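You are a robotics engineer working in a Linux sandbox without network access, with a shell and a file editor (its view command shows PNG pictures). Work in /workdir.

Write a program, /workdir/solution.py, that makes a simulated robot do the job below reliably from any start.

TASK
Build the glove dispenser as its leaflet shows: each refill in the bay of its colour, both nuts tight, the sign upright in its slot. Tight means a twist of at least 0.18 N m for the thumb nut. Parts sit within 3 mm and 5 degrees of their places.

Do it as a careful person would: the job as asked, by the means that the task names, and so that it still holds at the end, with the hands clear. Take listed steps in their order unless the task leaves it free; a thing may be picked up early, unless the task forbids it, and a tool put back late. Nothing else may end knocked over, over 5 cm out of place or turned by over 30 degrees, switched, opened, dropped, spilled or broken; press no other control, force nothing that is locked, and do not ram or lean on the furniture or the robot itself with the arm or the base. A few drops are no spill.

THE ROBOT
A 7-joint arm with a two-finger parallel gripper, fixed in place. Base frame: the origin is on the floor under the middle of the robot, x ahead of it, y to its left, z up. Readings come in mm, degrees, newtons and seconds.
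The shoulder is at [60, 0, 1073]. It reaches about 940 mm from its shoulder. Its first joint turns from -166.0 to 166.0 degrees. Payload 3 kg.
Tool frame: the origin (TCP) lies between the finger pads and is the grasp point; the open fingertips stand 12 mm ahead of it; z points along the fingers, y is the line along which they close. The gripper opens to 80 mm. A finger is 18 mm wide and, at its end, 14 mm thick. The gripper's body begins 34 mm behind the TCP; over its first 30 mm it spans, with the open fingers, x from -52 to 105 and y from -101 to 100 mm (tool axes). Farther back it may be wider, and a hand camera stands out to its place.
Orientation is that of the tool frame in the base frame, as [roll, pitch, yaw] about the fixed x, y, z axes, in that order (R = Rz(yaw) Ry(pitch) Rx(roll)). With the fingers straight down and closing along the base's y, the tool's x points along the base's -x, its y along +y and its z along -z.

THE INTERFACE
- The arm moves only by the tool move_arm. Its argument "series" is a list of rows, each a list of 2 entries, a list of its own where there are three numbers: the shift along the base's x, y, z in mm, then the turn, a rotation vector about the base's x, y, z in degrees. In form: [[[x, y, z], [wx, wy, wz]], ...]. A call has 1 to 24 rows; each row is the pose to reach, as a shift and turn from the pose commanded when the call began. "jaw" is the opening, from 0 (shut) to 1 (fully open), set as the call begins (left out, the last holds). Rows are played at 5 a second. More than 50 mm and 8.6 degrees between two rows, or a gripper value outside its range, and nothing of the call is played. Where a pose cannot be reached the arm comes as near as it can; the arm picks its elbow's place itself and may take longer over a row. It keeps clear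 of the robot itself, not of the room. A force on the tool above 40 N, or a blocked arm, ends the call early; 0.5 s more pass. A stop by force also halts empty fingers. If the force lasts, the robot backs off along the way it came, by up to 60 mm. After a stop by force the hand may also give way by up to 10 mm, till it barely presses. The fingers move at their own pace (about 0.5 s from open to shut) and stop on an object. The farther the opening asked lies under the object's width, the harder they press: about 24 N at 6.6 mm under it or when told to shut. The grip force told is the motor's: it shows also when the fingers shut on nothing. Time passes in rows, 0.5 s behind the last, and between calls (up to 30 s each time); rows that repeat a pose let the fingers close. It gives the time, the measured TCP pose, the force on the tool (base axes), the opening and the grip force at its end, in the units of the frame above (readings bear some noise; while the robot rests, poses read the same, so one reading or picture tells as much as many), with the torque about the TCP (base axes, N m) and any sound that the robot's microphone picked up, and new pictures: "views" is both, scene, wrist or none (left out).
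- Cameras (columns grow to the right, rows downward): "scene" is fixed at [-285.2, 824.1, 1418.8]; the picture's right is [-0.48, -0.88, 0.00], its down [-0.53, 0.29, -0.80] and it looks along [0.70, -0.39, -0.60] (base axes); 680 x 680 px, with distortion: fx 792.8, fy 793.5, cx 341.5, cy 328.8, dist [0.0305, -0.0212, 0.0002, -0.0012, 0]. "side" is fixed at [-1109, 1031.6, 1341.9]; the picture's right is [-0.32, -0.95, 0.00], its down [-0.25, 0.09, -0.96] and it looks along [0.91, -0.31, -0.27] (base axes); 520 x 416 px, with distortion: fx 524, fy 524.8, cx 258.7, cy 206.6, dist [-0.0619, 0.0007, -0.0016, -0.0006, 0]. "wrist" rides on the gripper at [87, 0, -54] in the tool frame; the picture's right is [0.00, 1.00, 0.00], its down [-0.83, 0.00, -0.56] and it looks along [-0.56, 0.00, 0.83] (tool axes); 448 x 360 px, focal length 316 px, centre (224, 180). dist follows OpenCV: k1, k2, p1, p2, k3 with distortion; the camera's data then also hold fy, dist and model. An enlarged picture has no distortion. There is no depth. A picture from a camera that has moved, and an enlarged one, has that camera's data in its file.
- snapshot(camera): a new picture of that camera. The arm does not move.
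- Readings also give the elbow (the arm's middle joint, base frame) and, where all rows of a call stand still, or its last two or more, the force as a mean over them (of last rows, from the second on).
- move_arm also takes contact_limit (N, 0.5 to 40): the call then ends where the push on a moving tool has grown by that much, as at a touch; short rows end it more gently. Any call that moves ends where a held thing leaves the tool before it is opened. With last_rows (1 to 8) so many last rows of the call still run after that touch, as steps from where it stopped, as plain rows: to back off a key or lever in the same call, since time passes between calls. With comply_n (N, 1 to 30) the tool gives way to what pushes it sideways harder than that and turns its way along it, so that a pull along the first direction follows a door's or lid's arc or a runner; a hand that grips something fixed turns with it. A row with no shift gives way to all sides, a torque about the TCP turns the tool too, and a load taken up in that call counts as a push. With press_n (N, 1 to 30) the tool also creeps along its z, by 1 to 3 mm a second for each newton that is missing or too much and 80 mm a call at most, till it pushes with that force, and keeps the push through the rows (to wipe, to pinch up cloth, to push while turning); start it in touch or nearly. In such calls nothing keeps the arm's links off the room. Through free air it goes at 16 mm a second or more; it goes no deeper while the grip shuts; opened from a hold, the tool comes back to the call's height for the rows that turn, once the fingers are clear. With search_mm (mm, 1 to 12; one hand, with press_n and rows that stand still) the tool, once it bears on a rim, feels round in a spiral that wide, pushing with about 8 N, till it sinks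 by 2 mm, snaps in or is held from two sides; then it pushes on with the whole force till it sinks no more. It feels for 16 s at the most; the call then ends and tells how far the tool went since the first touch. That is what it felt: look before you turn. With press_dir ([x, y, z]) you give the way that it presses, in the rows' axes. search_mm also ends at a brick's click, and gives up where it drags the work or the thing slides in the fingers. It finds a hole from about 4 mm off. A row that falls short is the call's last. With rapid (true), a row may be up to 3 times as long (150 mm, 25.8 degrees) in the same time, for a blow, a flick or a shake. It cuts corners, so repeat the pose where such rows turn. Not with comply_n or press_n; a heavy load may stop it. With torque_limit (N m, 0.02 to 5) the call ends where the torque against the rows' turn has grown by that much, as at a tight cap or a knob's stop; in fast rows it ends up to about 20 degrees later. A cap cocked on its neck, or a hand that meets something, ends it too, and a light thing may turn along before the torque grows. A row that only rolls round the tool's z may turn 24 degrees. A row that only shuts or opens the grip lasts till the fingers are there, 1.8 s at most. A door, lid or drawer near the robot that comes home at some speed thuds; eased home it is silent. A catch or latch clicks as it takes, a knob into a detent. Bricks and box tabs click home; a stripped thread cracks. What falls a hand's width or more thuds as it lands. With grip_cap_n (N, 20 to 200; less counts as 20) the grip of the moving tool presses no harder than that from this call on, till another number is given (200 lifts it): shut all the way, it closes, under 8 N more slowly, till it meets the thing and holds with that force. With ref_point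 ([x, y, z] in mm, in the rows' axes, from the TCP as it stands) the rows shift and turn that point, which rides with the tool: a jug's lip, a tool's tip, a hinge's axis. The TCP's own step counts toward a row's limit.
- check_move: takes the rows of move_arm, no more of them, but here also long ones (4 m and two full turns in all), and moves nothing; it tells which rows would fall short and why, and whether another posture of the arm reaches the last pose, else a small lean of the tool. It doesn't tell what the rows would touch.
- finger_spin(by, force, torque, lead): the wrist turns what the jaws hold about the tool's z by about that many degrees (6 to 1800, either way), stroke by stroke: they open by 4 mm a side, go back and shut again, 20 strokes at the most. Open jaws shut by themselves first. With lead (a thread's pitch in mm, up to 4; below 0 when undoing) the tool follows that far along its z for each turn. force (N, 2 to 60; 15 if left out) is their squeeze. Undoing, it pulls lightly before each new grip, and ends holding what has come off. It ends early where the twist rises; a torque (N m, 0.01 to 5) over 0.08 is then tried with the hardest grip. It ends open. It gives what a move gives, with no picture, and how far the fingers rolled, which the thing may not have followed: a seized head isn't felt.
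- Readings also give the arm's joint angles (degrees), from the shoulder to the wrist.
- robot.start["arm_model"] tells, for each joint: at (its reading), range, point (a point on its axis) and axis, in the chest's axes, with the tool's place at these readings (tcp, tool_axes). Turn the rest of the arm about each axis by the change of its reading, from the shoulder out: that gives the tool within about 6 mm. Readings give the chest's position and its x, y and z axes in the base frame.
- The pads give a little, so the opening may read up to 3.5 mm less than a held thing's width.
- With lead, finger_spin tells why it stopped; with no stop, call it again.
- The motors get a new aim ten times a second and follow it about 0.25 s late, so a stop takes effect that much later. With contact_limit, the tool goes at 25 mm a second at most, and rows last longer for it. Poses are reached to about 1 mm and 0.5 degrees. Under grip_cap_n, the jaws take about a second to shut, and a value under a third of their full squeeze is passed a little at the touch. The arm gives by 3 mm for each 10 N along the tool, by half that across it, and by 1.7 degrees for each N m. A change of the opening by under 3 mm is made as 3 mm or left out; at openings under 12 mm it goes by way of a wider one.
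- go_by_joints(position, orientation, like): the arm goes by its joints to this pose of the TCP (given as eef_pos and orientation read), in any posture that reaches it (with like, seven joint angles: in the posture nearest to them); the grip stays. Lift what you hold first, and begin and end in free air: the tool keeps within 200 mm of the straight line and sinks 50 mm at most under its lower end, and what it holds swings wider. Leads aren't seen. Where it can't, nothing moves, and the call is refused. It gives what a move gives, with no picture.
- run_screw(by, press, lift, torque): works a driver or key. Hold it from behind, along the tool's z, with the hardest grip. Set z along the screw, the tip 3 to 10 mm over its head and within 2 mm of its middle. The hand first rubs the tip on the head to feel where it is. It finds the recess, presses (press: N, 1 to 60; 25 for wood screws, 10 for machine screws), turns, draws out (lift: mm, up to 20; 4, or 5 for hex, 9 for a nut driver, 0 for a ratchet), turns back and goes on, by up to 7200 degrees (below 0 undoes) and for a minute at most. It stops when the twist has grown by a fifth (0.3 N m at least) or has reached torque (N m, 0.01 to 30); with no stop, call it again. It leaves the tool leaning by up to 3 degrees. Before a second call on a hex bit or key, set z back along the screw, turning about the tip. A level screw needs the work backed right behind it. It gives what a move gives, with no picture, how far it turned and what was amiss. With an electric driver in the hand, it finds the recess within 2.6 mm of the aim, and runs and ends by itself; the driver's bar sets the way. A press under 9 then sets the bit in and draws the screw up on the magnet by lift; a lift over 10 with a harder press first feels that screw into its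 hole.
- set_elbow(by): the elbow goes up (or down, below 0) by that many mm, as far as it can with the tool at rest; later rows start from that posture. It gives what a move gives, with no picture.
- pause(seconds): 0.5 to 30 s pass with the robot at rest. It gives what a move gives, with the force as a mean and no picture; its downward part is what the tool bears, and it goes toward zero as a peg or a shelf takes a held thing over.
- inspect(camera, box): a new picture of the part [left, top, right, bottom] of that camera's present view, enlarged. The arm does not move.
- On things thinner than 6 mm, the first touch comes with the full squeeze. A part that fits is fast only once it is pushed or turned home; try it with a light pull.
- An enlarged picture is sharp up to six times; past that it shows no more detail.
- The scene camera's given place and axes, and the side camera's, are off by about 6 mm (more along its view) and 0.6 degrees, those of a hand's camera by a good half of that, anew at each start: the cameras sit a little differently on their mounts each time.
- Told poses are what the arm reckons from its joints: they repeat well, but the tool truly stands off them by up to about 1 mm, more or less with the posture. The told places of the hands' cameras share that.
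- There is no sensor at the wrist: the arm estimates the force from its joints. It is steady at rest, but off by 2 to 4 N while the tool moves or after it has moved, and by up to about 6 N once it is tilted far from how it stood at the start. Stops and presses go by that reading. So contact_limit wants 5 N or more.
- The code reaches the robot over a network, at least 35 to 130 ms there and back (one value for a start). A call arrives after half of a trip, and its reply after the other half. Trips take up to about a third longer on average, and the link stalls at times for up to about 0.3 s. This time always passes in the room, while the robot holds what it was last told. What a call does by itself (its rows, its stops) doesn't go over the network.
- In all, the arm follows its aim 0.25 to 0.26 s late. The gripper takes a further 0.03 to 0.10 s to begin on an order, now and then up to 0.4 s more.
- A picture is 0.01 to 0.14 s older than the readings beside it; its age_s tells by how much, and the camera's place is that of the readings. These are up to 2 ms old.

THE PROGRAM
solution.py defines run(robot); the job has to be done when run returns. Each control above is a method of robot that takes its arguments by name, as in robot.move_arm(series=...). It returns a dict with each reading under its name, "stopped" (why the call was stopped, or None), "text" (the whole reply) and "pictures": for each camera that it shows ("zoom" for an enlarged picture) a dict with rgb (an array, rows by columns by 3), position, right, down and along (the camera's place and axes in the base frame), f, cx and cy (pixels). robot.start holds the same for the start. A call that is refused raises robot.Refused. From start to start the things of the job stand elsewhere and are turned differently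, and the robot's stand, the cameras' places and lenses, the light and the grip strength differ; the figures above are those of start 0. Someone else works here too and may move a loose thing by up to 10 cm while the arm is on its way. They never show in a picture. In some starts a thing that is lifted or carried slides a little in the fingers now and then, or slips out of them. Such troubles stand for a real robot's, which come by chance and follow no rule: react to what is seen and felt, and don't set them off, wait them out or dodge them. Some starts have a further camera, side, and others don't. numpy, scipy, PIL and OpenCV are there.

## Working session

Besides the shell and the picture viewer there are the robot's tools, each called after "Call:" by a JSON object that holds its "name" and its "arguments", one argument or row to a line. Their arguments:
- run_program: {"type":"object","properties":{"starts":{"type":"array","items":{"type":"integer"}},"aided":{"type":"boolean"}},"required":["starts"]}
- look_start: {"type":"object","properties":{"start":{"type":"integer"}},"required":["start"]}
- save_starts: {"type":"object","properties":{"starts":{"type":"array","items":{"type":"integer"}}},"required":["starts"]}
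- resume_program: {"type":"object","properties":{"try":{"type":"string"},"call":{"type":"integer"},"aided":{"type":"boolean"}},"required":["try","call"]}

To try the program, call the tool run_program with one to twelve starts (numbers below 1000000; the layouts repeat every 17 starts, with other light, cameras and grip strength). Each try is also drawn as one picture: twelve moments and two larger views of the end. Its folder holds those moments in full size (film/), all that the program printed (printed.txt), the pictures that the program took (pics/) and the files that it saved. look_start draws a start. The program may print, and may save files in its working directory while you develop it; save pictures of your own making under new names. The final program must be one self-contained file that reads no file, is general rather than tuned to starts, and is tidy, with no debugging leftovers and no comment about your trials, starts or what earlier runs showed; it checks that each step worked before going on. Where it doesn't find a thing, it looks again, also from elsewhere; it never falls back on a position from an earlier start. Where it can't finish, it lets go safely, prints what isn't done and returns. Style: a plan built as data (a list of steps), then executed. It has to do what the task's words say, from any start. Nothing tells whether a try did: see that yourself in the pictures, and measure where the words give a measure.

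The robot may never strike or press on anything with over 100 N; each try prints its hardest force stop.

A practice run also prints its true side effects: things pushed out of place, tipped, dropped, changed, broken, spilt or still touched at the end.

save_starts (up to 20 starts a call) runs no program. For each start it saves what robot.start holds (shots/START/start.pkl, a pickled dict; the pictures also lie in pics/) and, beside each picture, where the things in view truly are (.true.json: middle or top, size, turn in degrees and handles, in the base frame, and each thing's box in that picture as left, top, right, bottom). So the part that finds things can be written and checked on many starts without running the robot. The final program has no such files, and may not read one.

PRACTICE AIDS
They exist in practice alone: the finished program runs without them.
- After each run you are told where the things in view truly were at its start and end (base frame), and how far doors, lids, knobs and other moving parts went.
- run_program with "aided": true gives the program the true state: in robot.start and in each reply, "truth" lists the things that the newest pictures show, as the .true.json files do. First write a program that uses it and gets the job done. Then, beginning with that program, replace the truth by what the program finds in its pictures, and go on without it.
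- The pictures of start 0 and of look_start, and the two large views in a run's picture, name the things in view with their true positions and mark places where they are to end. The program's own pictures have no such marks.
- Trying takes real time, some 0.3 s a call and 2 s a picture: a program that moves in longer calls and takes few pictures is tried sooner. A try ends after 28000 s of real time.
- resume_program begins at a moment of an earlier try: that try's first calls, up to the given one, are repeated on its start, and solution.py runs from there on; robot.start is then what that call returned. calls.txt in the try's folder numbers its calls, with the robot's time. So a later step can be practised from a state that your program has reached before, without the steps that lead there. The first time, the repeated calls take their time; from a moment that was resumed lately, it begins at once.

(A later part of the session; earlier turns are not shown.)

```bash
cd /workdir && cat dev/src/c_vision.py dev/src/d_arm.py
```

```text
# ---------------------------------------------------------------- pictures

HUES = {"orange": (25, 22), "green": (140, 28), "teal": (182, 24), "blue": (222, 24)}


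class Picture:
    """An undistorted picture, with its camera's pose and the boxes of the fingers in it."""

    def __init__(self, data, mount=np.eye(4), fingers=()):
        self.told = shift(*data["position"])
        self.told[:3, :3] = Rotation.from_matrix(np.array([data["right"], data["down"], data["along"]]).T).as_matrix()
        self.camera = self.told @ mount
        self.focus, self.middle = data["f"], np.array([data["cx"], data["cy"]]) - 0.5
        self.size = np.array(data["rgb"].shape[1::-1])
        self.fingers = list(fingers)
        self.image = cv2.GaussianBlur(data["rgb"].astype(np.float32), (0, 0), 0.7)
        self.grain = max(0.5, float(np.median(np.abs(self.image[1:] - self.image[:-1]))))
        self._colours = {}

    @property
    def eye(self):
        return self.camera[:3, 3]

    def project(self, points):
        """Pixels and depths of points."""
        local = carry(inverse(self.camera), points)
        depth = np.maximum(local[..., 2], 1e-3)
        return self.middle + self.focus * local[..., :2] / depth[..., None], depth

    def ray(self, pixel):
        return self.camera[:3, :3] @ np.r_[(pixel - self.middle) / self.focus, 1]

    def shows(self, points, boxes=()):
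        """Which points lie within the picture and behind none of the boxes or fingers."""
        pixels, depth = self.project(points)
        free = (depth > 10) & np.all((pixels > 3) & (pixels < self.size - 4), axis=1)
        for pose, half in list(boxes) + self.fingers:
            back = inverse(pose)
            start = carry(back, points)
            way = unit(carry(back, self.eye) - start) + 1e-9
            low, high = (0.1 - half - start) / way, (half - 0.1 - start) / way
            leave = np.maximum(low, high).min(1)
            free &= (leave < np.minimum(low, high).max(1)) | (leave < 0.5)
        return free

    def read(self, layer, pixels):
        pixels = np.atleast_2d(pixels).astype(np.float32)
        pixels = pixels[None] if pixels.ndim == 2 else pixels
        return cv2.remap(layer, pixels, None, cv2.INTER_LINEAR, borderMode=cv2.BORDER_REPLICATE)

    def colour(self, name):
        """How well each pixel has the named colour, from 0 to 1."""
        if not self._colours:
            soft = cv2.GaussianBlur(self.image, (0, 0), 0.8) + 3
            tint = (soft / soft.mean(2, keepdims=True))[::4, ::4].reshape(-1, 3)
            greyish = tint[np.ptp(tint, axis=1) < 0.3]
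            cast = np.median(greyish, 0) if len(greyish) > 0.08 * len(tint) else np.ones(3)
            hue, purity, value = cv2.split(cv2.cvtColor((soft / cast).astype(np.float32), cv2.COLOR_RGB2HSV))
            usual = np.median(value)
            for colour, (middle, spread) in HUES.items():
                least = 0.62 if colour == "orange" else 0.3
                self._colours[colour] = ramp(abs(wrap(hue - middle)), spread + 6, spread - 6) * ramp(purity, least, least + 0.12)
            self._colours["grey"] = ramp(purity, 0.36, 0.22)
            self._colours["white"] = self._colours["grey"] * ramp(value, min(0.7 * usual, 35), min(1.5 * usual, 70))
            self._colours["black"] = ramp(purity, 0.42, 0.27) * ramp(value, 2.2 * usual, 1.5 * usual)
        return self._colours[name]


def ramp(values, low, high):
    return np.clip((values - low) / (high - low), 0, 1).astype(np.float32)


def boxes_of(shape, pose):
    return [(pose @ place, half) for place, half in shape.solids]


# ---------------------------------------------------------------- fitting a shape to pictures

RADII = (4, 2.5, 1.5, 0.9, 0.6)     # how far round its edges a shape's image is sought, pass by pass


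@dataclass
class Fit:
    pose: np.ndarray
    support: float = 0.0        # share of the visible edges that the pictures bear out
    colour: float = 0.0         # share of the visible spots that have the right colour
    seen: float = 0.0           # share of the edges facing the camera that are in view
    information: np.ndarray = field(default_factory=lambda: np.eye(6) * 1e-6)

    @property
    def score(self):
        return self.support + 0.5 * self.colour


class Matches:
    """For the visible edge points of a posed shape, the nearest strong edge in a picture."""

    def __init__(self, picture, shape, pose, boxes, radius, doubt=np.eye(6) * 9):
        local, tangents, dark, curves, probes = shape.edges_from(carry(inverse(pose), picture.eye))
        points = carry(pose, local)
        pixels, depth = picture.project(points)
        along = picture.project(carry(pose, local + tangents * 0.1))[0] - pixels
        stretch = np.linalg.norm(along, axis=1) * 10
        keep = picture.shows(carry(pose, probes), list(boxes) + boxes_of(shape, pose))
        keep &= stretch * depth > 0.15 * picture.focus
        self.picture, self.seen = picture, keep.mean() if len(keep) else 0.0
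        self.local, self.count = local[keep], int(keep.sum())
        if not self.count:
            return
        pixels, along, curves = pixels[keep], unit(along[keep]), curves[keep]
        self.normal = along[:, ::-1] * [-1, 1]
        self.scale = picture.focus / depth[keep]
        darker = np.sign(((picture.project(carry(pose, local + dark * 0.1))[0][keep] - pixels) * self.normal).sum(1))
        possible = 2.5 * np.linalg.norm(self.sensitivity(pose)[1] @ doubt, axis=1) + 0.3 * self.scale
        self.window = np.clip(np.minimum(radius * self.scale, possible), 1.6, 60)
        offset, strength = self.search(pixels, along, darker)
        self.target = pixels + offset[:, None] * self.normal
        self.firmness = ramp(strength, 1.5 * picture.grain, 5 * picture.grain)
        self.share = np.minimum(1, 4 / np.bincount(curves)[curves])
        self.length = np.sqrt(self.share) * np.minimum(1, stretch[keep] / self.scale)
        self.near = abs(offset) < np.maximum(0.9, 0.5 * self.scale)

    def search(self, pixels, along, darker):
        steps = np.arange(-np.ceil(self.window.max()) - 1, np.ceil(self.window.max()) + 1.1, 0.5)
        line = pixels[:, None] + steps[None, :, None] * self.normal[:, None]
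        profile = sum(self.picture.read(self.picture.image, line + k * along[:, None]) for k in (-1.3, 0, 1.3)) / 3
        slope = profile[:, 2:] - profile[:, :-2]
        strength = np.where(darker[:, None] * slope.sum(2) > 0, 0, np.sqrt((slope ** 2).mean(2)))
        before, here, after = strength[:, :-2], strength[:, 1:-1], strength[:, 2:]
        distance = steps[2:-2] / self.window[:, None]
        peaks = (here >= before) & (here > after) & (abs(distance) <= 1)
        best = np.arange(len(pixels)), np.argmax(peaks * np.sqrt(here) * np.exp(-0.5 * distance ** 2), axis=1)
        bend = np.minimum(before[best] - 2 * here[best] + after[best], -1e-6)
        offset = steps[2:-2][best[1]] + np.clip(0.25 * (before[best] - after[best]) / bend, -0.5, 0.5)
        return offset, here[best] * peaks[best]

    def sensitivity(self, pose):
        """The points' pixels, and how they move across their edges with a shift and a turn of the thing."""
        points = carry(pose, self.local)
        pixels, depth = self.picture.project(points)
        inward = -((pixels - self.picture.middle) * self.normal).sum(1)
        gradient = np.column_stack([self.normal * self.picture.focus, inward]) / depth[:, None]
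        gradient = gradient @ self.picture.camera[:3, :3].T
        return pixels, np.hstack([gradient, np.cross(points - pose[:3, 3], gradient) * np.pi / 180])

    def equations(self, pose):
        """Weighted Jacobian and residuals."""
        pixels, jacobian = self.sensitivity(pose)
        residual = ((pixels - self.target) * self.normal).sum(1)
        robust = 1 / (1 + (residual / (0.3 * self.window)) ** 2) ** 2
        weight = np.sqrt(robust * self.firmness * self.share) / np.hypot(0.45, 0.15 * self.scale)
        return jacobian * weight[:, None], residual * weight


def colour_agreement(picture, shape, pose, boxes):
    points = carry(pose, np.reshape([spot[0] for spot in shape.spots], (-1, 3)))
    faces = np.reshape([spot[1] for spot in shape.spots], (-1, 3)) @ pose[:3, :3].T
    names = np.array([spot[2] for spot in shape.spots])
    shown = picture.shows(points, list(boxes) + boxes_of(shape, pose))
    shown &= (unit(picture.eye - points) * faces).sum(1) > 0.2
    votes = [picture.read(picture.colour(name), picture.project(points[shown & (names == name)])[0]).mean()
             for name in set(names[shown])]
    return float(np.mean(votes)) if votes else 0.5


def fit_shape(pictures, shape, guess, slack, boxes=(), radii=RADII, axes=np.eye(3)):
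    """Refine a pose. slack is how far it may leave the guess, in shifts and turns along the axes."""
    pose = guess.copy()
    prior = np.kron(np.eye(2), axes.T) / np.array(slack, float)[:, None]
    for radius in radii:
        matches = [m for m in (Matches(p, shape, pose, boxes, radius, np.linalg.inv(prior)) for p in pictures) if m.count]
        if sum(m.count for m in matches) < 12:
            return Fit(guess)
        for _ in range(3):
            rows = [m.equations(pose) for m in matches] + [(prior, prior @ difference(guess, pose))]
            jacobian, residual = np.vstack([r[0] for r in rows]), np.concatenate([r[1] for r in rows])
            information = jacobian.T @ jacobian
            step = -np.linalg.solve(information, jacobian.T @ residual)
            position = pose[:3, 3] + step[:3]
            pose = turn(step[3:], 1.0) @ pose
            pose[:3, 3] = position
    support = sum((m.length * m.near * m.firmness).sum() for m in matches) / sum(m.length.sum() for m in matches)
    return Fit(pose, float(support), colour_agreement(pictures[0], shape, pose, boxes),
               max(m.seen for m in matches), information)


def best_fit(pictures, shape, guesses, slack, boxes, enough, radii=RADII, axes=np.eye(3)):
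    """The best fit from several guesses, the first being the likeliest; ends at one that is borne out well enough."""
    best = fit_shape(pictures, shape, guesses[0], slack, boxes, [radius for radius in radii if radius <= 1.5], axes)
    for guess in guesses:
        fit = fit_shape(pictures, shape, guess, slack, boxes, radii, axes)
        if fit.support > best.support + (0.02 if apart(fit.pose, best.pose)[0] > 1 else -0.02):
            best = fit
        if best.support > enough:
            break
    return best


def near(pose, step):
    """A pose and its neighbours on the table."""
    return [pose @ shift(x, y) for x, y in itertools.product((0, step, -step), repeat=2)]


# ---------------------------------------------------------------- searching a picture

def colour_patches(picture, colour, bridge):
    """Middles and areas of a colour's patches on a level plane 1 mm under the eye; small gaps are bridged."""
    mask = (picture.colour(colour) > 0.4).astype(np.uint8)
    count, groups = cv2.connectedComponents(cv2.dilate(mask, np.ones((bridge, bridge))))
    for number in range(1, count):
        hull = cv2.convexHull(cv2.findNonZero(mask * (groups == number)))[:, 0]
        rays = np.array([picture.ray(pixel) for pixel in hull])
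        if cv2.contourArea(hull) > 15 and rays[:, 2].max() < -0.1:
            moments = cv2.moments((rays[:, :2] / -rays[:, 2:] * 1000).astype(np.float32))
            yield colour, np.array([moments["m10"], moments["m01"]]) / moments["m00"] / 1000, moments["m00"] / 1e6


def label_rows(picture):
    """Guesses of the base's pose and of its bays' colours, from three coloured labels in a row."""
    guesses = []
    for bridge in (31, 21, 13, 7, 3):
        for trio in itertools.product(*(colour_patches(picture, colour, bridge) for colour in REFILL_COLOURS)):
            for left, middle, right in itertools.permutations(trio):
                drop = 2 * BAY_PITCH / max(np.linalg.norm(right[1] - left[1]), 1e-6)
                if (drop < 1500 and np.linalg.norm(left[1] + right[1] - 2 * middle[1]) * drop < 16
                        and all(150 < patch[2] * drop ** 2 < 1200 for patch in trio)):
                    row = picture.eye + np.r_[(left[1] + middle[1] + right[1]) / 3, -1] * drop
                    pose = shift(*row) @ turn(Z, bearing(right[1] - left[1])) @ shift(0, -LABEL_Y, -0.8)
                    if all(apart(pose, other)[0] > 5 for other, _ in guesses):
                        guesses.append((pose, (left[0], middle[0], right[0])))
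    return guesses


class TopView:
    """A picture laid flat on level planes over a square of the table, as layers of edges and colours."""

    def __init__(self, picture, middle, half, cell):
        self.picture, self.cell = picture, cell
        steps = np.arange(-half, half + cell, cell)
        self.grid = np.dstack(np.meshgrid(middle[0] + steps, middle[1] + steps))
        self.layers = {}

    def layer(self, height, name):
        if (height, name) not in self.layers:
            pixels, depth = self.picture.project(np.dstack([self.grid, np.full(self.grid.shape[:2], height)]))
            inside = ((depth > 10) & np.all((pixels > 1) & (pixels < self.picture.size - 2), axis=2)).astype(np.float32)
            pixels = np.clip(pixels, -1, 2000)
            if name == "edges":
                blur = max(0.3, 0.45 * self.cell * self.picture.focus / max(self.picture.eye[2] - height, 50))
                flat = np.sqrt(self.picture.read(cv2.GaussianBlur(self.picture.image, (0, 0), blur), pixels))
                gx, gy = cv2.Sobel(flat, -1, 1, 0), cv2.Sobel(flat, -1, 0, 1)
                power = (gx ** 2 + gy ** 2).mean(2) + 4.0
                layers = [(gx ** 2 - gy ** 2).mean(2) / power, 2 * (gx * gy).mean(2) / power,
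                          gx.mean(2) / np.sqrt(power), gy.mean(2) / np.sqrt(power)]
            else:
                layers = [self.picture.read(self.picture.colour(name), pixels)]
            self.layers[height, name] = [layer * inside for layer in layers]
        return self.layers[height, name]

    def scores(self, terms, angle, margin):
        """The sum of the terms with the thing turned by an angle, for each place of its origin."""
        spin = turn(Z, angle)
        size = len(self.grid) - 2 * margin
        total = np.zeros((size, size), np.float32)
        for point, name, normal, signed, weight in terms:
            column, row = np.rint(carry(spin, point)[:2] / self.cell).astype(int) + margin
            nx, ny = spin[:2, :2] @ normal[:2]
            gains = (1,) if name != "edges" else (0, 0, nx, ny) if signed else (nx * nx - ny * ny, 2 * nx * ny)
            for gain, layer in zip(gains, self.layer(round(point[2]), name)):
                if gain:
                    total += layer[row:row + size, column:column + size] * np.float32(gain * weight)
        return total


def search_terms(shape, rest, cell):
    """What shows from above of a thing at rest: (point, layer, edge normal, whether signed, weight)."""
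    rows, up = shape.samples(), rest[2, :3]
    rows = rows[(np.maximum(rows[:, 6:9] @ up, rows[:, 9:12] @ up) > 0.9) & (abs(rows[:, 3:6] @ up) < 0.3)]
    curves = [rows[rows[:, 16] == number] for number in np.unique(rows[:, 16])]
    terms = []
    for curve in curves:
        count = int(np.clip(np.linalg.norm(curve[-1, :3] - curve[0, :3]) / (3 * cell) + 1, 2, 12))
        for row in curve[((np.arange(count) + 0.5) * len(curve) / count).astype(int)]:
            normal = np.cross(Z, rest[:3, :3] @ row[3:6])
            darker = np.sign(normal @ rest[:3, :3] @ row[12:15])
            terms.append([carry(rest, row[:3]), "edges", normal * (-darker or 1), bool(darker), count ** -0.5])
    total = sum(term[4] for term in terms)
    terms = [term[:4] + [term[4] / total] for term in terms]
    spots = [spot for spot in shape.spots if spot[1] @ up > 0.9 or (spot[2] == "teal" and spot[1] @ up > -0.5)]
    return terms + [[carry(rest, point), colour, NONE, False, 0.8 / len(spots)] for point, _, colour in spots]


def search_picture(picture, shape, rest, middle, reach, period, count):
    """The likeliest poses within reach of the middle, for a thing resting as in the given pose."""
    extent = np.linalg.norm((abs(rest[:3, :3]) @ shape.half)[:2])
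    cell = 1.5 if extent < 30 else 2.5
    margin = int(extent / cell) + 2
    view = TopView(picture, middle, reach + margin * cell, cell)
    terms = search_terms(shape, rest, cell)
    angles = np.linspace(0, period, max(1, int(np.radians(period) * extent / (2.2 * cell))), endpoint=False)
    best, best_angle = -np.inf, 0
    for angle in angles:
        scores = view.scores(terms, angle, margin)
        best, best_angle = np.maximum(best, scores), np.where(scores > best, angle, best_angle)
    poses = []
    for _ in range(count):
        row, column = np.unravel_index(np.argmax(best), best.shape)
        if best[row, column] < 0.55:
            break
        poses.append(shift(*view.grid[row + margin, column + margin]) @ turn(Z, best_angle[row, column]) @ rest)
        cv2.circle(best, (int(column), int(row)), int(14 / cell), 0, -1)
    return poses


# ---------------------------------------------------------------- the arm

class Arm:
    """Absolute moves, on top of the robot's relative rows."""

    def __init__(self, robot):
        self.robot = robot
        self.note(robot.start)
        model = robot.start["arm_model"]
        shoulder, elbow, wrist = (np.array(model["point"][k]) for k in (1, 3, 5))
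        lever = np.array(model["tcp"]) - wrist
        self.shoulder = np.array(robot.start["chest position"]) + shoulder
        self.span = np.linalg.norm(elbow - shoulder) + np.linalg.norm(wrist - elbow)
        self.wrist_back = lever @ np.array(model["tool_axes"])[:, 2]
        self.wrist_side = np.sqrt(lever @ lever - self.wrist_back ** 2)
        self.roll_range = model["range"][6]

    def note(self, reply):
        self.reply = reply
        self.pose = shift(*reply["eef_pos"])
        self.pose[:3, :3] = Rotation.from_euler("xyz", reply["orientation"], degrees=True).as_matrix()
        self.gap = reply["finger_gap"]
        self.force = np.array(reply["contact_force"])
        self.joints = reply["joint angles"]
        return reply["stopped"]

    def ask(self, control, **arguments):
        try:
            return getattr(self.robot, control)(**arguments)
        except self.robot.Refused as refusal:
            raise Trouble(f"the robot refused: {refusal}") from refusal

    def rest(self):
        """Wait until the arm stands still."""
        for _ in range(6):
            before = self.pose
            self.note(self.ask("pause", seconds=0.5))
            distance, angle = apart(before, self.pose)
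            if distance < 0.3 and angle < 0.2:
                return

    def azimuth(self, point):
        return bearing(point - self.shoulder)

    def posture(self, tool):
        """Reach to spare and the last joint's angle for a tool pose, with the elbow up."""
        arm = carry(inverse(tool), self.shoulder) + Z * self.wrist_back
        spare = self.span - np.hypot(np.hypot(arm[0], arm[1]) - self.wrist_side, arm[2])
        middle = np.mean(self.roll_range)
        return spare, wrap(-bearing(arm) - middle) + middle

    def strain(self, tool):
        """Zero for a pose that is easy to reach, above 10 for one that is out of reach."""
        spare, roll = self.posture(tool)
        margin = min(roll - self.roll_range[0], self.roll_range[1] - roll)
        return (max(0, 1 - spare / 35) ** 2 + max(0, 1 - margin / 45) ** 2) * 3 + 10 * (spare < 3 or margin < 8)

    def path(self, goal, step, swing):
        """Poses along the straight line, rolling the way round that the last joint allows."""
        start = self.pose
        about = heading_of(goal) - heading_of(start)
        roll = self.joints[6] + wrap(self.posture(start)[1] - self.joints[6])
        wanted = wrap(self.azimuth(goal[:3, 3]) - self.azimuth(start[:3, 3])) - self.posture(goal)[1] + roll
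        about = wanted + wrap(about - wanted) if abs(wrap(about)) > 20 else wrap(about)
        rest = difference(start, turn(Z, -about) @ goal)[3:]
        travel = goal[:3, 3] - start[:3, 3]
        count = int(max(1, np.ceil(np.linalg.norm(travel) / step),
                        np.ceil(np.hypot(about, np.linalg.norm(rest)) / swing)))
        poses = []
        for share in np.arange(1, count + 1) / count:
            pose = turn(Z, about * share) @ turn(rest, share) @ start
            pose[:3, 3] = start[:3, 3] + travel * share
            poses.append(pose)
        return poses

    def play(self, steps, **options):
        """Play rows of shifts and turns. Gives the reason of a stop, or None."""
        series = [[np.round(step[:3], 1).tolist(), np.round(step[3:], 1).tolist()] for step in steps]
        return self.note(self.ask("move_arm", series=series, **options))

    def move(self, goal, step=40.0, swing=7.5, **options):
        """Move straight to the goal and make sure of being there."""
        poses, origin = self.path(goal, step, swing), self.pose
        for start in range(0, len(poses), 22):
            stretch = poses[start:start + 22]
            stop = self.play([difference(origin, pose) for pose in stretch + stretch[-1:]], **options)
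            origin = stretch[-1]
            distance, angle = apart(self.pose, origin)
            if stop or distance > 8 or angle > 4:
                raise Trouble(stop or "the arm fell short")

    def settle(self, goal, point):
        """Close in on the goal's orientation, then on the place of the given point, as well as the arm resolves them."""
        held = carry(inverse(goal), point)
        self.creep(lambda: np.r_[NONE, difference(self.pose, goal)[3:]], 0.27)
        self.creep(lambda: np.r_[(point - carry(self.pose, held)) * [1, 1, 0], NONE], 0.45)

    def creep(self, error, enough):
        """The arm answers in steps, so ask for a part of the error at a time and keep the best of the answers."""
        asked, answers = np.zeros(6), []
        for _ in range(6):
            answers.append((np.linalg.norm(error()), asked))
            if answers[-1][0] < enough:
                return
            step = error() * (1.0 if answers[-1][0] > 4 * enough else 0.6)
            asked = asked + step
            self.nudge(step)
        best = min(answers, key=first)
        if best[0] < np.linalg.norm(error()) - 0.2 * enough:
            self.nudge(best[1] - asked)

    def nudge(self, step):
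        if stop := self.play([step, step]):
            raise Trouble(stop)

    def slide(self, distance, step, **options):
        """Go straight up, or down if the distance is below zero. Gives the reason of a stop, or None."""
        count = int(np.clip(np.ceil(abs(distance) / step), 1, 24))
        return self.play([np.r_[Z * distance * (k + 1) / count, NONE] for k in range(count)], **options)

    def unwind(self, room):
        """Roll the hand until its last joint has so much room to turn either way."""
        angle = np.clip(self.joints[6], self.roll_range[0] + room, self.roll_range[1] - room) - self.joints[6]
        if abs(angle) > 3:
            self.move(self.pose @ turn(Z, angle), swing=15)

    def set_jaws(self, gap):
        self.play([np.zeros(6)] * 2, jaw=float(np.clip(gap / OPENING, 0, 1)))


def clearance(boxes, others):
    """The least distance between two sets of boxes, as their widest gap along a face's or two edges' normal."""
    (axes, middle, half), (other_axes, other_middle, other_half) = (
        (np.array([pose[:3, :3].T for pose, _ in group]), np.array([pose[:3, 3] for pose, _ in group]),
         np.array([half for _, half in group])) for group in (boxes, others))
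    between = other_middle[None] - middle[:, None]
    reach = np.linalg.norm(half, axis=1)[:, None] + np.linalg.norm(other_half, axis=1)[None]
    a, b = np.nonzero(np.linalg.norm(between, axis=2) < reach + 30)
    if not len(a):
        return 30.0
    crossed = np.cross(axes[a][:, :, None], other_axes[b][:, None]).reshape(-1, 9, 3)
    normals = unit(np.concatenate([axes[a], other_axes[b], crossed], axis=1))
    gaps = (abs(normals @ between[a, b][..., None]) - abs(normals @ axes[a].transpose(0, 2, 1)) @ half[a][..., None]
            - abs(normals @ other_axes[b].transpose(0, 2, 1)) @ other_half[b][..., None])[..., 0]
    gaps[np.linalg.norm(normals, axis=2) < 0.9] = -np.inf
    return float(min(30.0, gaps.max(1).min()))
```

```bash
cd /workdir && cat dev/src/e_kit.py dev/src/f_bench.py
```

```text
# ---------------------------------------------------------------- the kit

THREAD = 6.2    # how far over its seat a nut meets its thread


@dataclass(eq=False)
class Kind:
    name: str
    shape: Shape
    depth: float            # how far under its top the TCP takes it
    offsets: tuple          # where along it the TCP may take it, the best place first
    entry: float            # how far over its seat it first meets the base
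    mark: float             # how far from its middle it meets a stud, or the end of its bay or slot
    leeway: float = 4       # how much wider than it the fingers open to let it go
    leans: tuple = (0,)     # the angles at which it may stand in its seat
    round: bool = False
    drilled: bool = True    # whether it goes over studs, and not between walls

    @property
    def width(self):
        return 2 * self.shape.half[0]

    @property
    def foot(self):
        return -Z * self.shape.half[2]


CHEEK = Kind("cheek", drilled_shape((9, 60, 36.5), STUD_Y, "white"), 11, (0, 14, 26, 38), STUD_TOP, STUD_Y)
REFILLS = {colour: Kind(f"{colour} refill", refill_shape(colour), 4.5, (0, 14, 28, 40), 11, 59, drilled=False)
           for colour in REFILL_COLOURS}
BAR = Kind("keeper bar", drilled_shape((12, 119, 5), STUD_X, "grey"), -4, (42, 50, 58, 66), STUD_TOP - 73, STUD_X)
NUT = Kind("thumb nut", nut_shape(), -2, (0,), STUD_TOP - 83 - THREAD, 0, leeway=12, round=True)
SIGN = Kind("sign", sign_shape(), 13, (14, 26, 38), SLOT_TOP, 75, leeway=20, leans=(0, 2.2, -2.2), drilled=False)
KIT = (CHEEK, CHEEK, *REFILLS.values(), BAR, NUT, NUT, SIGN)


def places(colours):
    """The kind of part and its seat for each place on a base whose bays have these colours, from the left."""
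    found = {"keeper bar": (BAR, shift(0, STUD_Y, 78) @ turn(Z, 90)),
             "sign": (SIGN, shift(0, SLOT_Y, 67.5) @ turn(Z, 90))}
    for side, x in (("left", -STUD_X), ("right", STUD_X)):
        found[f"{side} cheek"] = CHEEK, shift(x, 0, 36.5)
        found[f"{side} thumb nut"] = NUT, shift(x, STUD_Y, 90.5 + THREAD)
    for x, colour in zip((-BAY_PITCH, 0, BAY_PITCH), colours):
        found[f"{colour} refill"] = REFILLS[colour], shift(x, 0, 36)
    return found


@dataclass(eq=False)
class Part:
    kind: Kind
    pose: np.ndarray = None     # where it is, if that is known
    last: np.ndarray = None     # where it was before it was taken or went missing
    grip: np.ndarray = None     # its pose in the tool's frame, while it is held
    seat: np.ndarray = None     # its pose on the base, once it is fitted
    caught: bool = False        # whether it has failed to go in

    def forget(self):
        self.pose, self.last = None, self.last if self.pose is None else self.pose

    def boxes(self):
        if self.kind.round:
            return [(self.pose @ turn(Z, angle), np.array([13, 5.4, 7.5])) for angle in (0, 45, 90, 135)]
        return boxes_of(self.kind.shape, self.pose)


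# ---------------------------------------------------------------- looking at the bench

SURE = 0.7      # the share of a thing's edges that a picture must bear out
ROAM = 430      # how far from the base the hand may go for a look


class Bench:
    """What is known of the things on the table, and the looks that keep it up to date."""

    def __init__(self, arm, start):
        self.arm, self.park = arm, arm.pose
        self.lens = inverse(arm.pose) @ Picture(start["pictures"]["wrist"]).told
        self.mount = np.eye(4)
        self.base = self.base_shape = self.colours = None
        self.parts = [Part(kind) for kind in KIT]

    @property
    def table(self):
        return self.base[2, 3] - PLATE_HEIGHT if self.base is not None else self.arm.shoulder[2] - 300

    @property
    def held(self):
        return next((part for part in self.parts if part.grip is not None), None)

    @property
    def safe_height(self):
        """The least height of the TCP at which the hand and its load pass over everything."""
        part = self.held
        return self.table + 160 + (FINGER_TIP if part is None else carry(part.grip, part.kind.foot)[2] + 5)

    def boxes(self, without=None, base=True, fitted=True):
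        """Solid boxes of the things whose places are known."""
        known = [part for part in self.parts
                 if part.pose is not None and part is not without and (fitted or part.seat is None)]
        return [box for part in known for box in part.boxes()] + (boxes_of(self.base_shape, self.base) if base else [])

    def picture(self, data):
        return Picture(data, self.mount, [(self.arm.pose @ pose, half) for pose, half in finger_boxes(self.arm.gap)])

    def snap(self):
        self.arm.rest()
        if self.held:
            self.held.pose = self.arm.pose @ self.held.grip
        return self.picture(self.arm.ask("snapshot", camera="wrist")["pictures"]["wrist"])

    def zoom(self, whole, points, margin):
        """An enlarged picture of the part of the present view that holds the points."""
        pixels = np.clip(whole.project(np.array(points))[0], 0, whole.size)
        half = whole.size / 2 * np.clip(((np.ptp(pixels, axis=0) + 2 * margin) / whole.size).max(), 1 / 6, 0.8)
        middle = np.clip((pixels.min(0) + pixels.max(0)) / 2, half, whole.size - half)
        box = [int(value) for value in np.r_[middle - half, middle + half]]
        return self.picture(self.arm.ask("inspect", camera="wrist", box=box)["pictures"]["zoom"])

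    def travel(self, goal):
        """Go up, across and down to the goal. An empty hand opens on the way."""
        arm, safe = self.arm, self.safe_height
        options = {} if self.held else {"jaw": 1.0}
        if np.linalg.norm(difference(arm.pose, goal)[:2]) > 15 or apart(arm.pose, goal)[1] > 10:
            if arm.pose[2, 3] < safe - 3:
                arm.move(at_height(arm.pose, safe), step=30)
            if goal[2, 3] < safe - 3:
                arm.move(at_height(goal, safe), **options)
        arm.move(goal, **options)

    def view_pose(self, target, side, distance, tilt):
        """The tool's pose for a look at the target. The side turns the camera round it, from the robot's side."""
        built_in = np.degrees(np.arccos(self.lens[2, 2]))
        tool = hand_pose(NONE, self.arm.azimuth(target) + 180 + side, tilt - built_in)
        camera = tool @ self.lens
        return shift(*(target - camera[:3, 2] * distance - camera[:3, 3])) @ tool

    def look_at(self, target, side, distance, tilt):
        """Take a picture from the view asked for, or from the nearest one that the arm reaches with ease."""
        if side is None:
            side = wrap(heading_of(self.arm.pose) - self.arm.azimuth(target) - 180)
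        options = [(self.view_pose(target, side * share, distance, tilt + more), 3 * (1 - share) + more / 15)
                   for share in (1, 0.85, 0.7, 0.5, 0) for more in (0, 6, 12, 18, 24, 30)]
        tool = min(options, key=lambda option: self.arm.strain(option[0]) + option[1])[0]
        if self.base is not None:
            out = difference(self.base, tool)[:3] * [1, 1, 0]
            tool = shift(*(unit(out) * min(0, ROAM - np.linalg.norm(out)))) @ tool
        self.travel(at_height(tool, max(tool[2, 3], self.safe_height)))
        return self.snap()

    def around(self, point, swing, radius):
        """The point of the table at a radius from the shoulder, swung round it from the given point."""
        return carry(turn(Z, self.arm.azimuth(point) + swing), X * radius) + [*self.arm.shoulder[:2], self.table]

    # the base

    def assembly(self, colours):
        """The shape of the base with all that has been fitted to it."""
        shape = base_shape(colours)
        for part in self.parts:
            if part.seat is not None:
                shape.add(part.kind.shape, part.seat)
        return shape

    def place_base(self, pose):
        self.base = pose
        for part in self.parts:
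            if part.seat is not None:
                part.pose = pose @ part.seat

    def spot_base(self, picture):
        """Seek the base in a picture, by its labels and near its last place. Gives its fit, or None."""
        guesses = [guess for guess in label_rows(picture) if self.colours in (None, guess[1])]
        guesses += [(pose, self.colours) for pose in near(self.base, 8)] if self.base is not None else []
        boxes = boxes_of(self.held.kind.shape, self.arm.pose @ self.held.grip) if self.held else []
        fits = [(fit_shape([picture], self.assembly(colours), pose, (20, 20, 30, 2, 2, 10), boxes, (6, *RADII)), colours)
                for pose, colours in guesses]
        fit, colours = max(fits, key=lambda entry: entry[0].score, default=(Fit(None), None))
        if fit.support < SURE or fit.seen < 0.25:
            return None
        self.colours, self.base_shape = colours, base_shape(colours)
        self.place_base(level(fit.pose))
        return fit

    def find_base(self):
        """Look for the base with the scene camera; failing that, with the hand camera from several places."""
        self.travel(self.park)
        scene = Picture(self.arm.ask("snapshot", camera="scene")["pictures"]["scene"])
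        if self.spot_base(scene):
            return
        aim = scene.eye + scene.camera[:3, 2] * (self.table - scene.eye[2]) / scene.camera[2, 2]
        for swing, radius in itertools.product((0, 18, -18, 36, -36), (620, 460)):
            target = self.around(aim if self.base is None else self.base[:3, 3], swing, radius)
            if self.spot_base(self.look_at(target, 0, 440, 24)):
                return
        raise BaseMoved("the base is nowhere to be seen")

    def follow_base(self):
        """Find the base again after it has been moved."""
        height = self.base[2, 3]
        self.find_base()
        self.place_base(at_height(self.base, height))
        for side in (0, 60, -60):
            if self.spot_base(self.look_at(self.base[:3, 3], side, 380, 34)):
                self.place_base(at_height(self.base, height))
                return
        raise BaseMoved("the base does not show clearly")

    def calibrate(self):
        """Find how the hand camera sits, from looks at the base from all sides and at the fingers."""
        sightings = []
        for side, tilt in ((-85, 30), (0, 46), (0, 10), (80, 26), (165, 19)):
            picture = self.look_at(self.base[:3, 3], side, 310, tilt)
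            if fit := self.spot_base(picture):
                sightings.append((picture, fit, np.diag([0.6, 0.6, 0.6, 0.06, 0.06, 0.06]) ** 2, None))
        if len(sightings) < 3:
            raise BaseMoved("the base did not show clearly from all sides")
        self.solve_mount(sightings)
        whole, tool = self.snap(), self.arm.pose
        pads = [self.zoom(whole, carry(tool, [[9, side * (self.arm.gap / 2 + 7), 0]]), 45) for side in (1, -1)]
        for pad in pads:
            pad.fingers = []
        fit = best_fit(pads, finger_shape(self.arm.gap), [tool @ shift(z=back) for back in (0, 2, -2, 4, -4)],
                       (2, 2, 2, 0.02, 0.02, 0.02), [], 1, (2, 1.2, 0.7, 0.4, 0.3))
        if fit.support > 0.8:
            self.solve_mount(sightings + [(pads[0], fit, np.diag([0.6, 0.6, 0.4, 9, 9, 9]) ** 2, tool)])

    def solve_mount(self, sightings):
        """Sightings are a picture, a fit, its further uncertainty and the thing's pose if that is known."""
        weights = [np.linalg.cholesky(np.linalg.inv(np.linalg.inv(fit.information) + noise)).T
                   for _, fit, noise, _ in sightings]

        def residuals(values):
            mount, base = from_twist(values[:6]), level(self.base) @ from_twist(values[6:])
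            errors = [weight @ difference(picture.told @ mount @ inverse(picture.camera) @ fit.pose,
                                          base if known is None else known)
                      for (picture, fit, _, known), weight in zip(sightings, weights)]
            return np.concatenate(errors + [values[:6] / [4, 4, 8, 0.4, 0.4, 0.4], values[9:11] / 0.3])

        solution = least_squares(residuals, np.zeros(12))
        if abs(solution.fun).max() > 8:
            raise Trouble("the looks at the base disagree")
        self.mount, self.base = from_twist(solution.x[:6]), level(self.base) @ from_twist(solution.x[6:])

    def centre_camera(self, offset):
        """Correct the mount by how far off the tool's middle a gripped part seemed to be."""
        self.mount = inverse(self.lens) @ shift(y=-offset) @ self.lens @ self.mount

    def refit_base(self, pictures, in_front=()):
        """Bring the base's pose up to date, as the camera sees it from here."""
        fit = best_fit(pictures, self.assembly(self.colours), near(self.base, 4), (1.5, 1.5, 0.7, 0.05, 0.05, 0.3),
                       self.boxes(base=False, fitted=False) + list(in_front), 0.8, (3, 2, 1.2, 0.8, 0.6))
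        if fit.support < 0.6:
            raise BaseMoved("the base is not where it was")
        self.place_base(fit.pose)

    def refine_base(self, close_up):
        """Shift the base's pose so that it is right for the spot that an enlarged picture shows."""
        fit = fit_shape([close_up], self.base_shape, self.base, (1, 1, 0.4, 0.01, 0.01, 0.01), self.boxes(base=False),
                        (1.2, 0.8, 0.5, 0.4))
        if fit.support > SURE:
            self.place_base(fit.pose)

    # the parts in their seats

    def seen_in_seat(self, part, seat, picture):
        """The part's shift and turn from its seat if the picture shows it there, or else None."""
        kind, pose = part.kind, self.base @ seat
        guesses = [pose @ shift(*kind.foot) @ turn(Y, lean) @ shift(*-kind.foot) for lean in kind.leans]
        slack = (1.5, 1.5, 1.5, 1, 1, 0.01 if kind.round else 1)
        fit = best_fit([picture], kind.shape, guesses, slack, self.boxes(without=part), 0.9)
        distance, angle = apart(fit.pose, pose)
        if fit.support > 0.6 and fit.colour > 0.4 and fit.seen > 0.15 and distance < 3.5 and angle < 3.5:
            return to_twist(inverse(pose) @ fit.pose)
        return None

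    def book(self, part, seat):
        part.seat, part.pose = seat, self.base @ seat

    def check_seat(self, part, seat):
        """Look at a seat, from several sides if need be, and book the part as fitted if it sits there."""
        for side in (None, 50, -50):
            picture = self.look_at(carry(self.base @ seat, -part.kind.foot), side, 240, 24)
            self.refit_base([picture], boxes_of(part.kind.shape, self.base @ seat))
            off = self.seen_in_seat(part, seat, picture)
            if off is not None:
                self.book(part, seat @ from_twist(off * [1, 1, 0, 0, part.kind is SIGN, 1]))
                return True
        return False

    def check_all(self):
        """Make sure that every part is still in its seat."""
        unseen = list(self.parts)
        for side in (0, 70, -70, 35, -35):
            picture = self.look_at(carry(self.base, Z * 60), side, 320, 30)
            self.refit_base([picture])
            unseen = [part for part in unseen if self.seen_in_seat(part, part.seat, picture) is None]
            if not unseen:
                return
        raise Trouble("not seen in place: " + ", ".join(part.kind.name for part in unseen))

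    # the loose parts

    def see_loose(self, part):
        """Make sure that a part still stands where it was, and bring its pose up to date."""
        pictures = [self.snap()]
        if part.kind.round:
            pictures.append(self.zoom(pictures[0], [part.pose[:3, 3]], 60))
        slack = (4, 4, 1.5, 0.5, 0.5, 0.01 if part.kind.round else 4)
        fit = best_fit(pictures, part.kind.shape, near(part.pose, 4), slack, self.boxes(without=part), 0.85)
        if fit.support < SURE or fit.colour < 0.45:
            raise (Trouble if part.seat is None else BaseMoved)(f"the {part.kind.name} is not where it was")
        part.pose = fit.pose

    def spot_part(self, part, picture, middle):
        """Seek a part round the middle of a picture, where no other thing is known to be."""
        kind, boxes = part.kind, self.boxes(without=part)
        rest = shift(z=self.table + TRAY_FLOOR) @ shift(*-kind.foot)
        fits = [fit_shape([picture], kind.shape, guess, (10, 10, 2, 0.5, 0.5, 0.01 if kind.round else 10), boxes)
                for guess in search_picture(picture, kind.shape, rest, middle, 300, 1 if kind.round else 180, 6)]
        fits = [fit for fit in fits if fit.support > SURE and fit.colour > 0.75 and fit.seen > 0.6
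                and clearance(Part(kind, fit.pose).boxes(), boxes) > -3]
        part.pose = max(fits, key=lambda fit: fit.score, default=Fit(None)).pose

    def missing(self):
        return [part for part in self.parts if part.pose is None]

    def views(self):
        """Targets, sides and distances for looks over the table, and at where missing parts last were."""
        middle = self.base[:3, 3]
        radius = np.linalg.norm((middle - self.arm.shoulder)[:2])
        for further, side in itertools.product((50, -100), (0, 70, -70)):
            for swing in (30, 0, -30):
                yield self.around(middle, swing * 620 / max(radius, 500), radius + further), side, 440
            for part in self.parts:
                if part.pose is None and part.last is not None:
                    yield np.r_[part.last[:2, 3], self.table], side, 340

    def survey(self):
        """Look over the table until all the parts are found."""
        for target, side, distance in self.views():
            if not self.missing():
                return
            picture = self.look_at(target, side, distance, 20)
            for part in self.missing():
                self.spot_part(part, picture, target)
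        if self.missing():
            raise Trouble("nowhere to be seen: " + ", ".join(part.kind.name for part in self.missing()))
```

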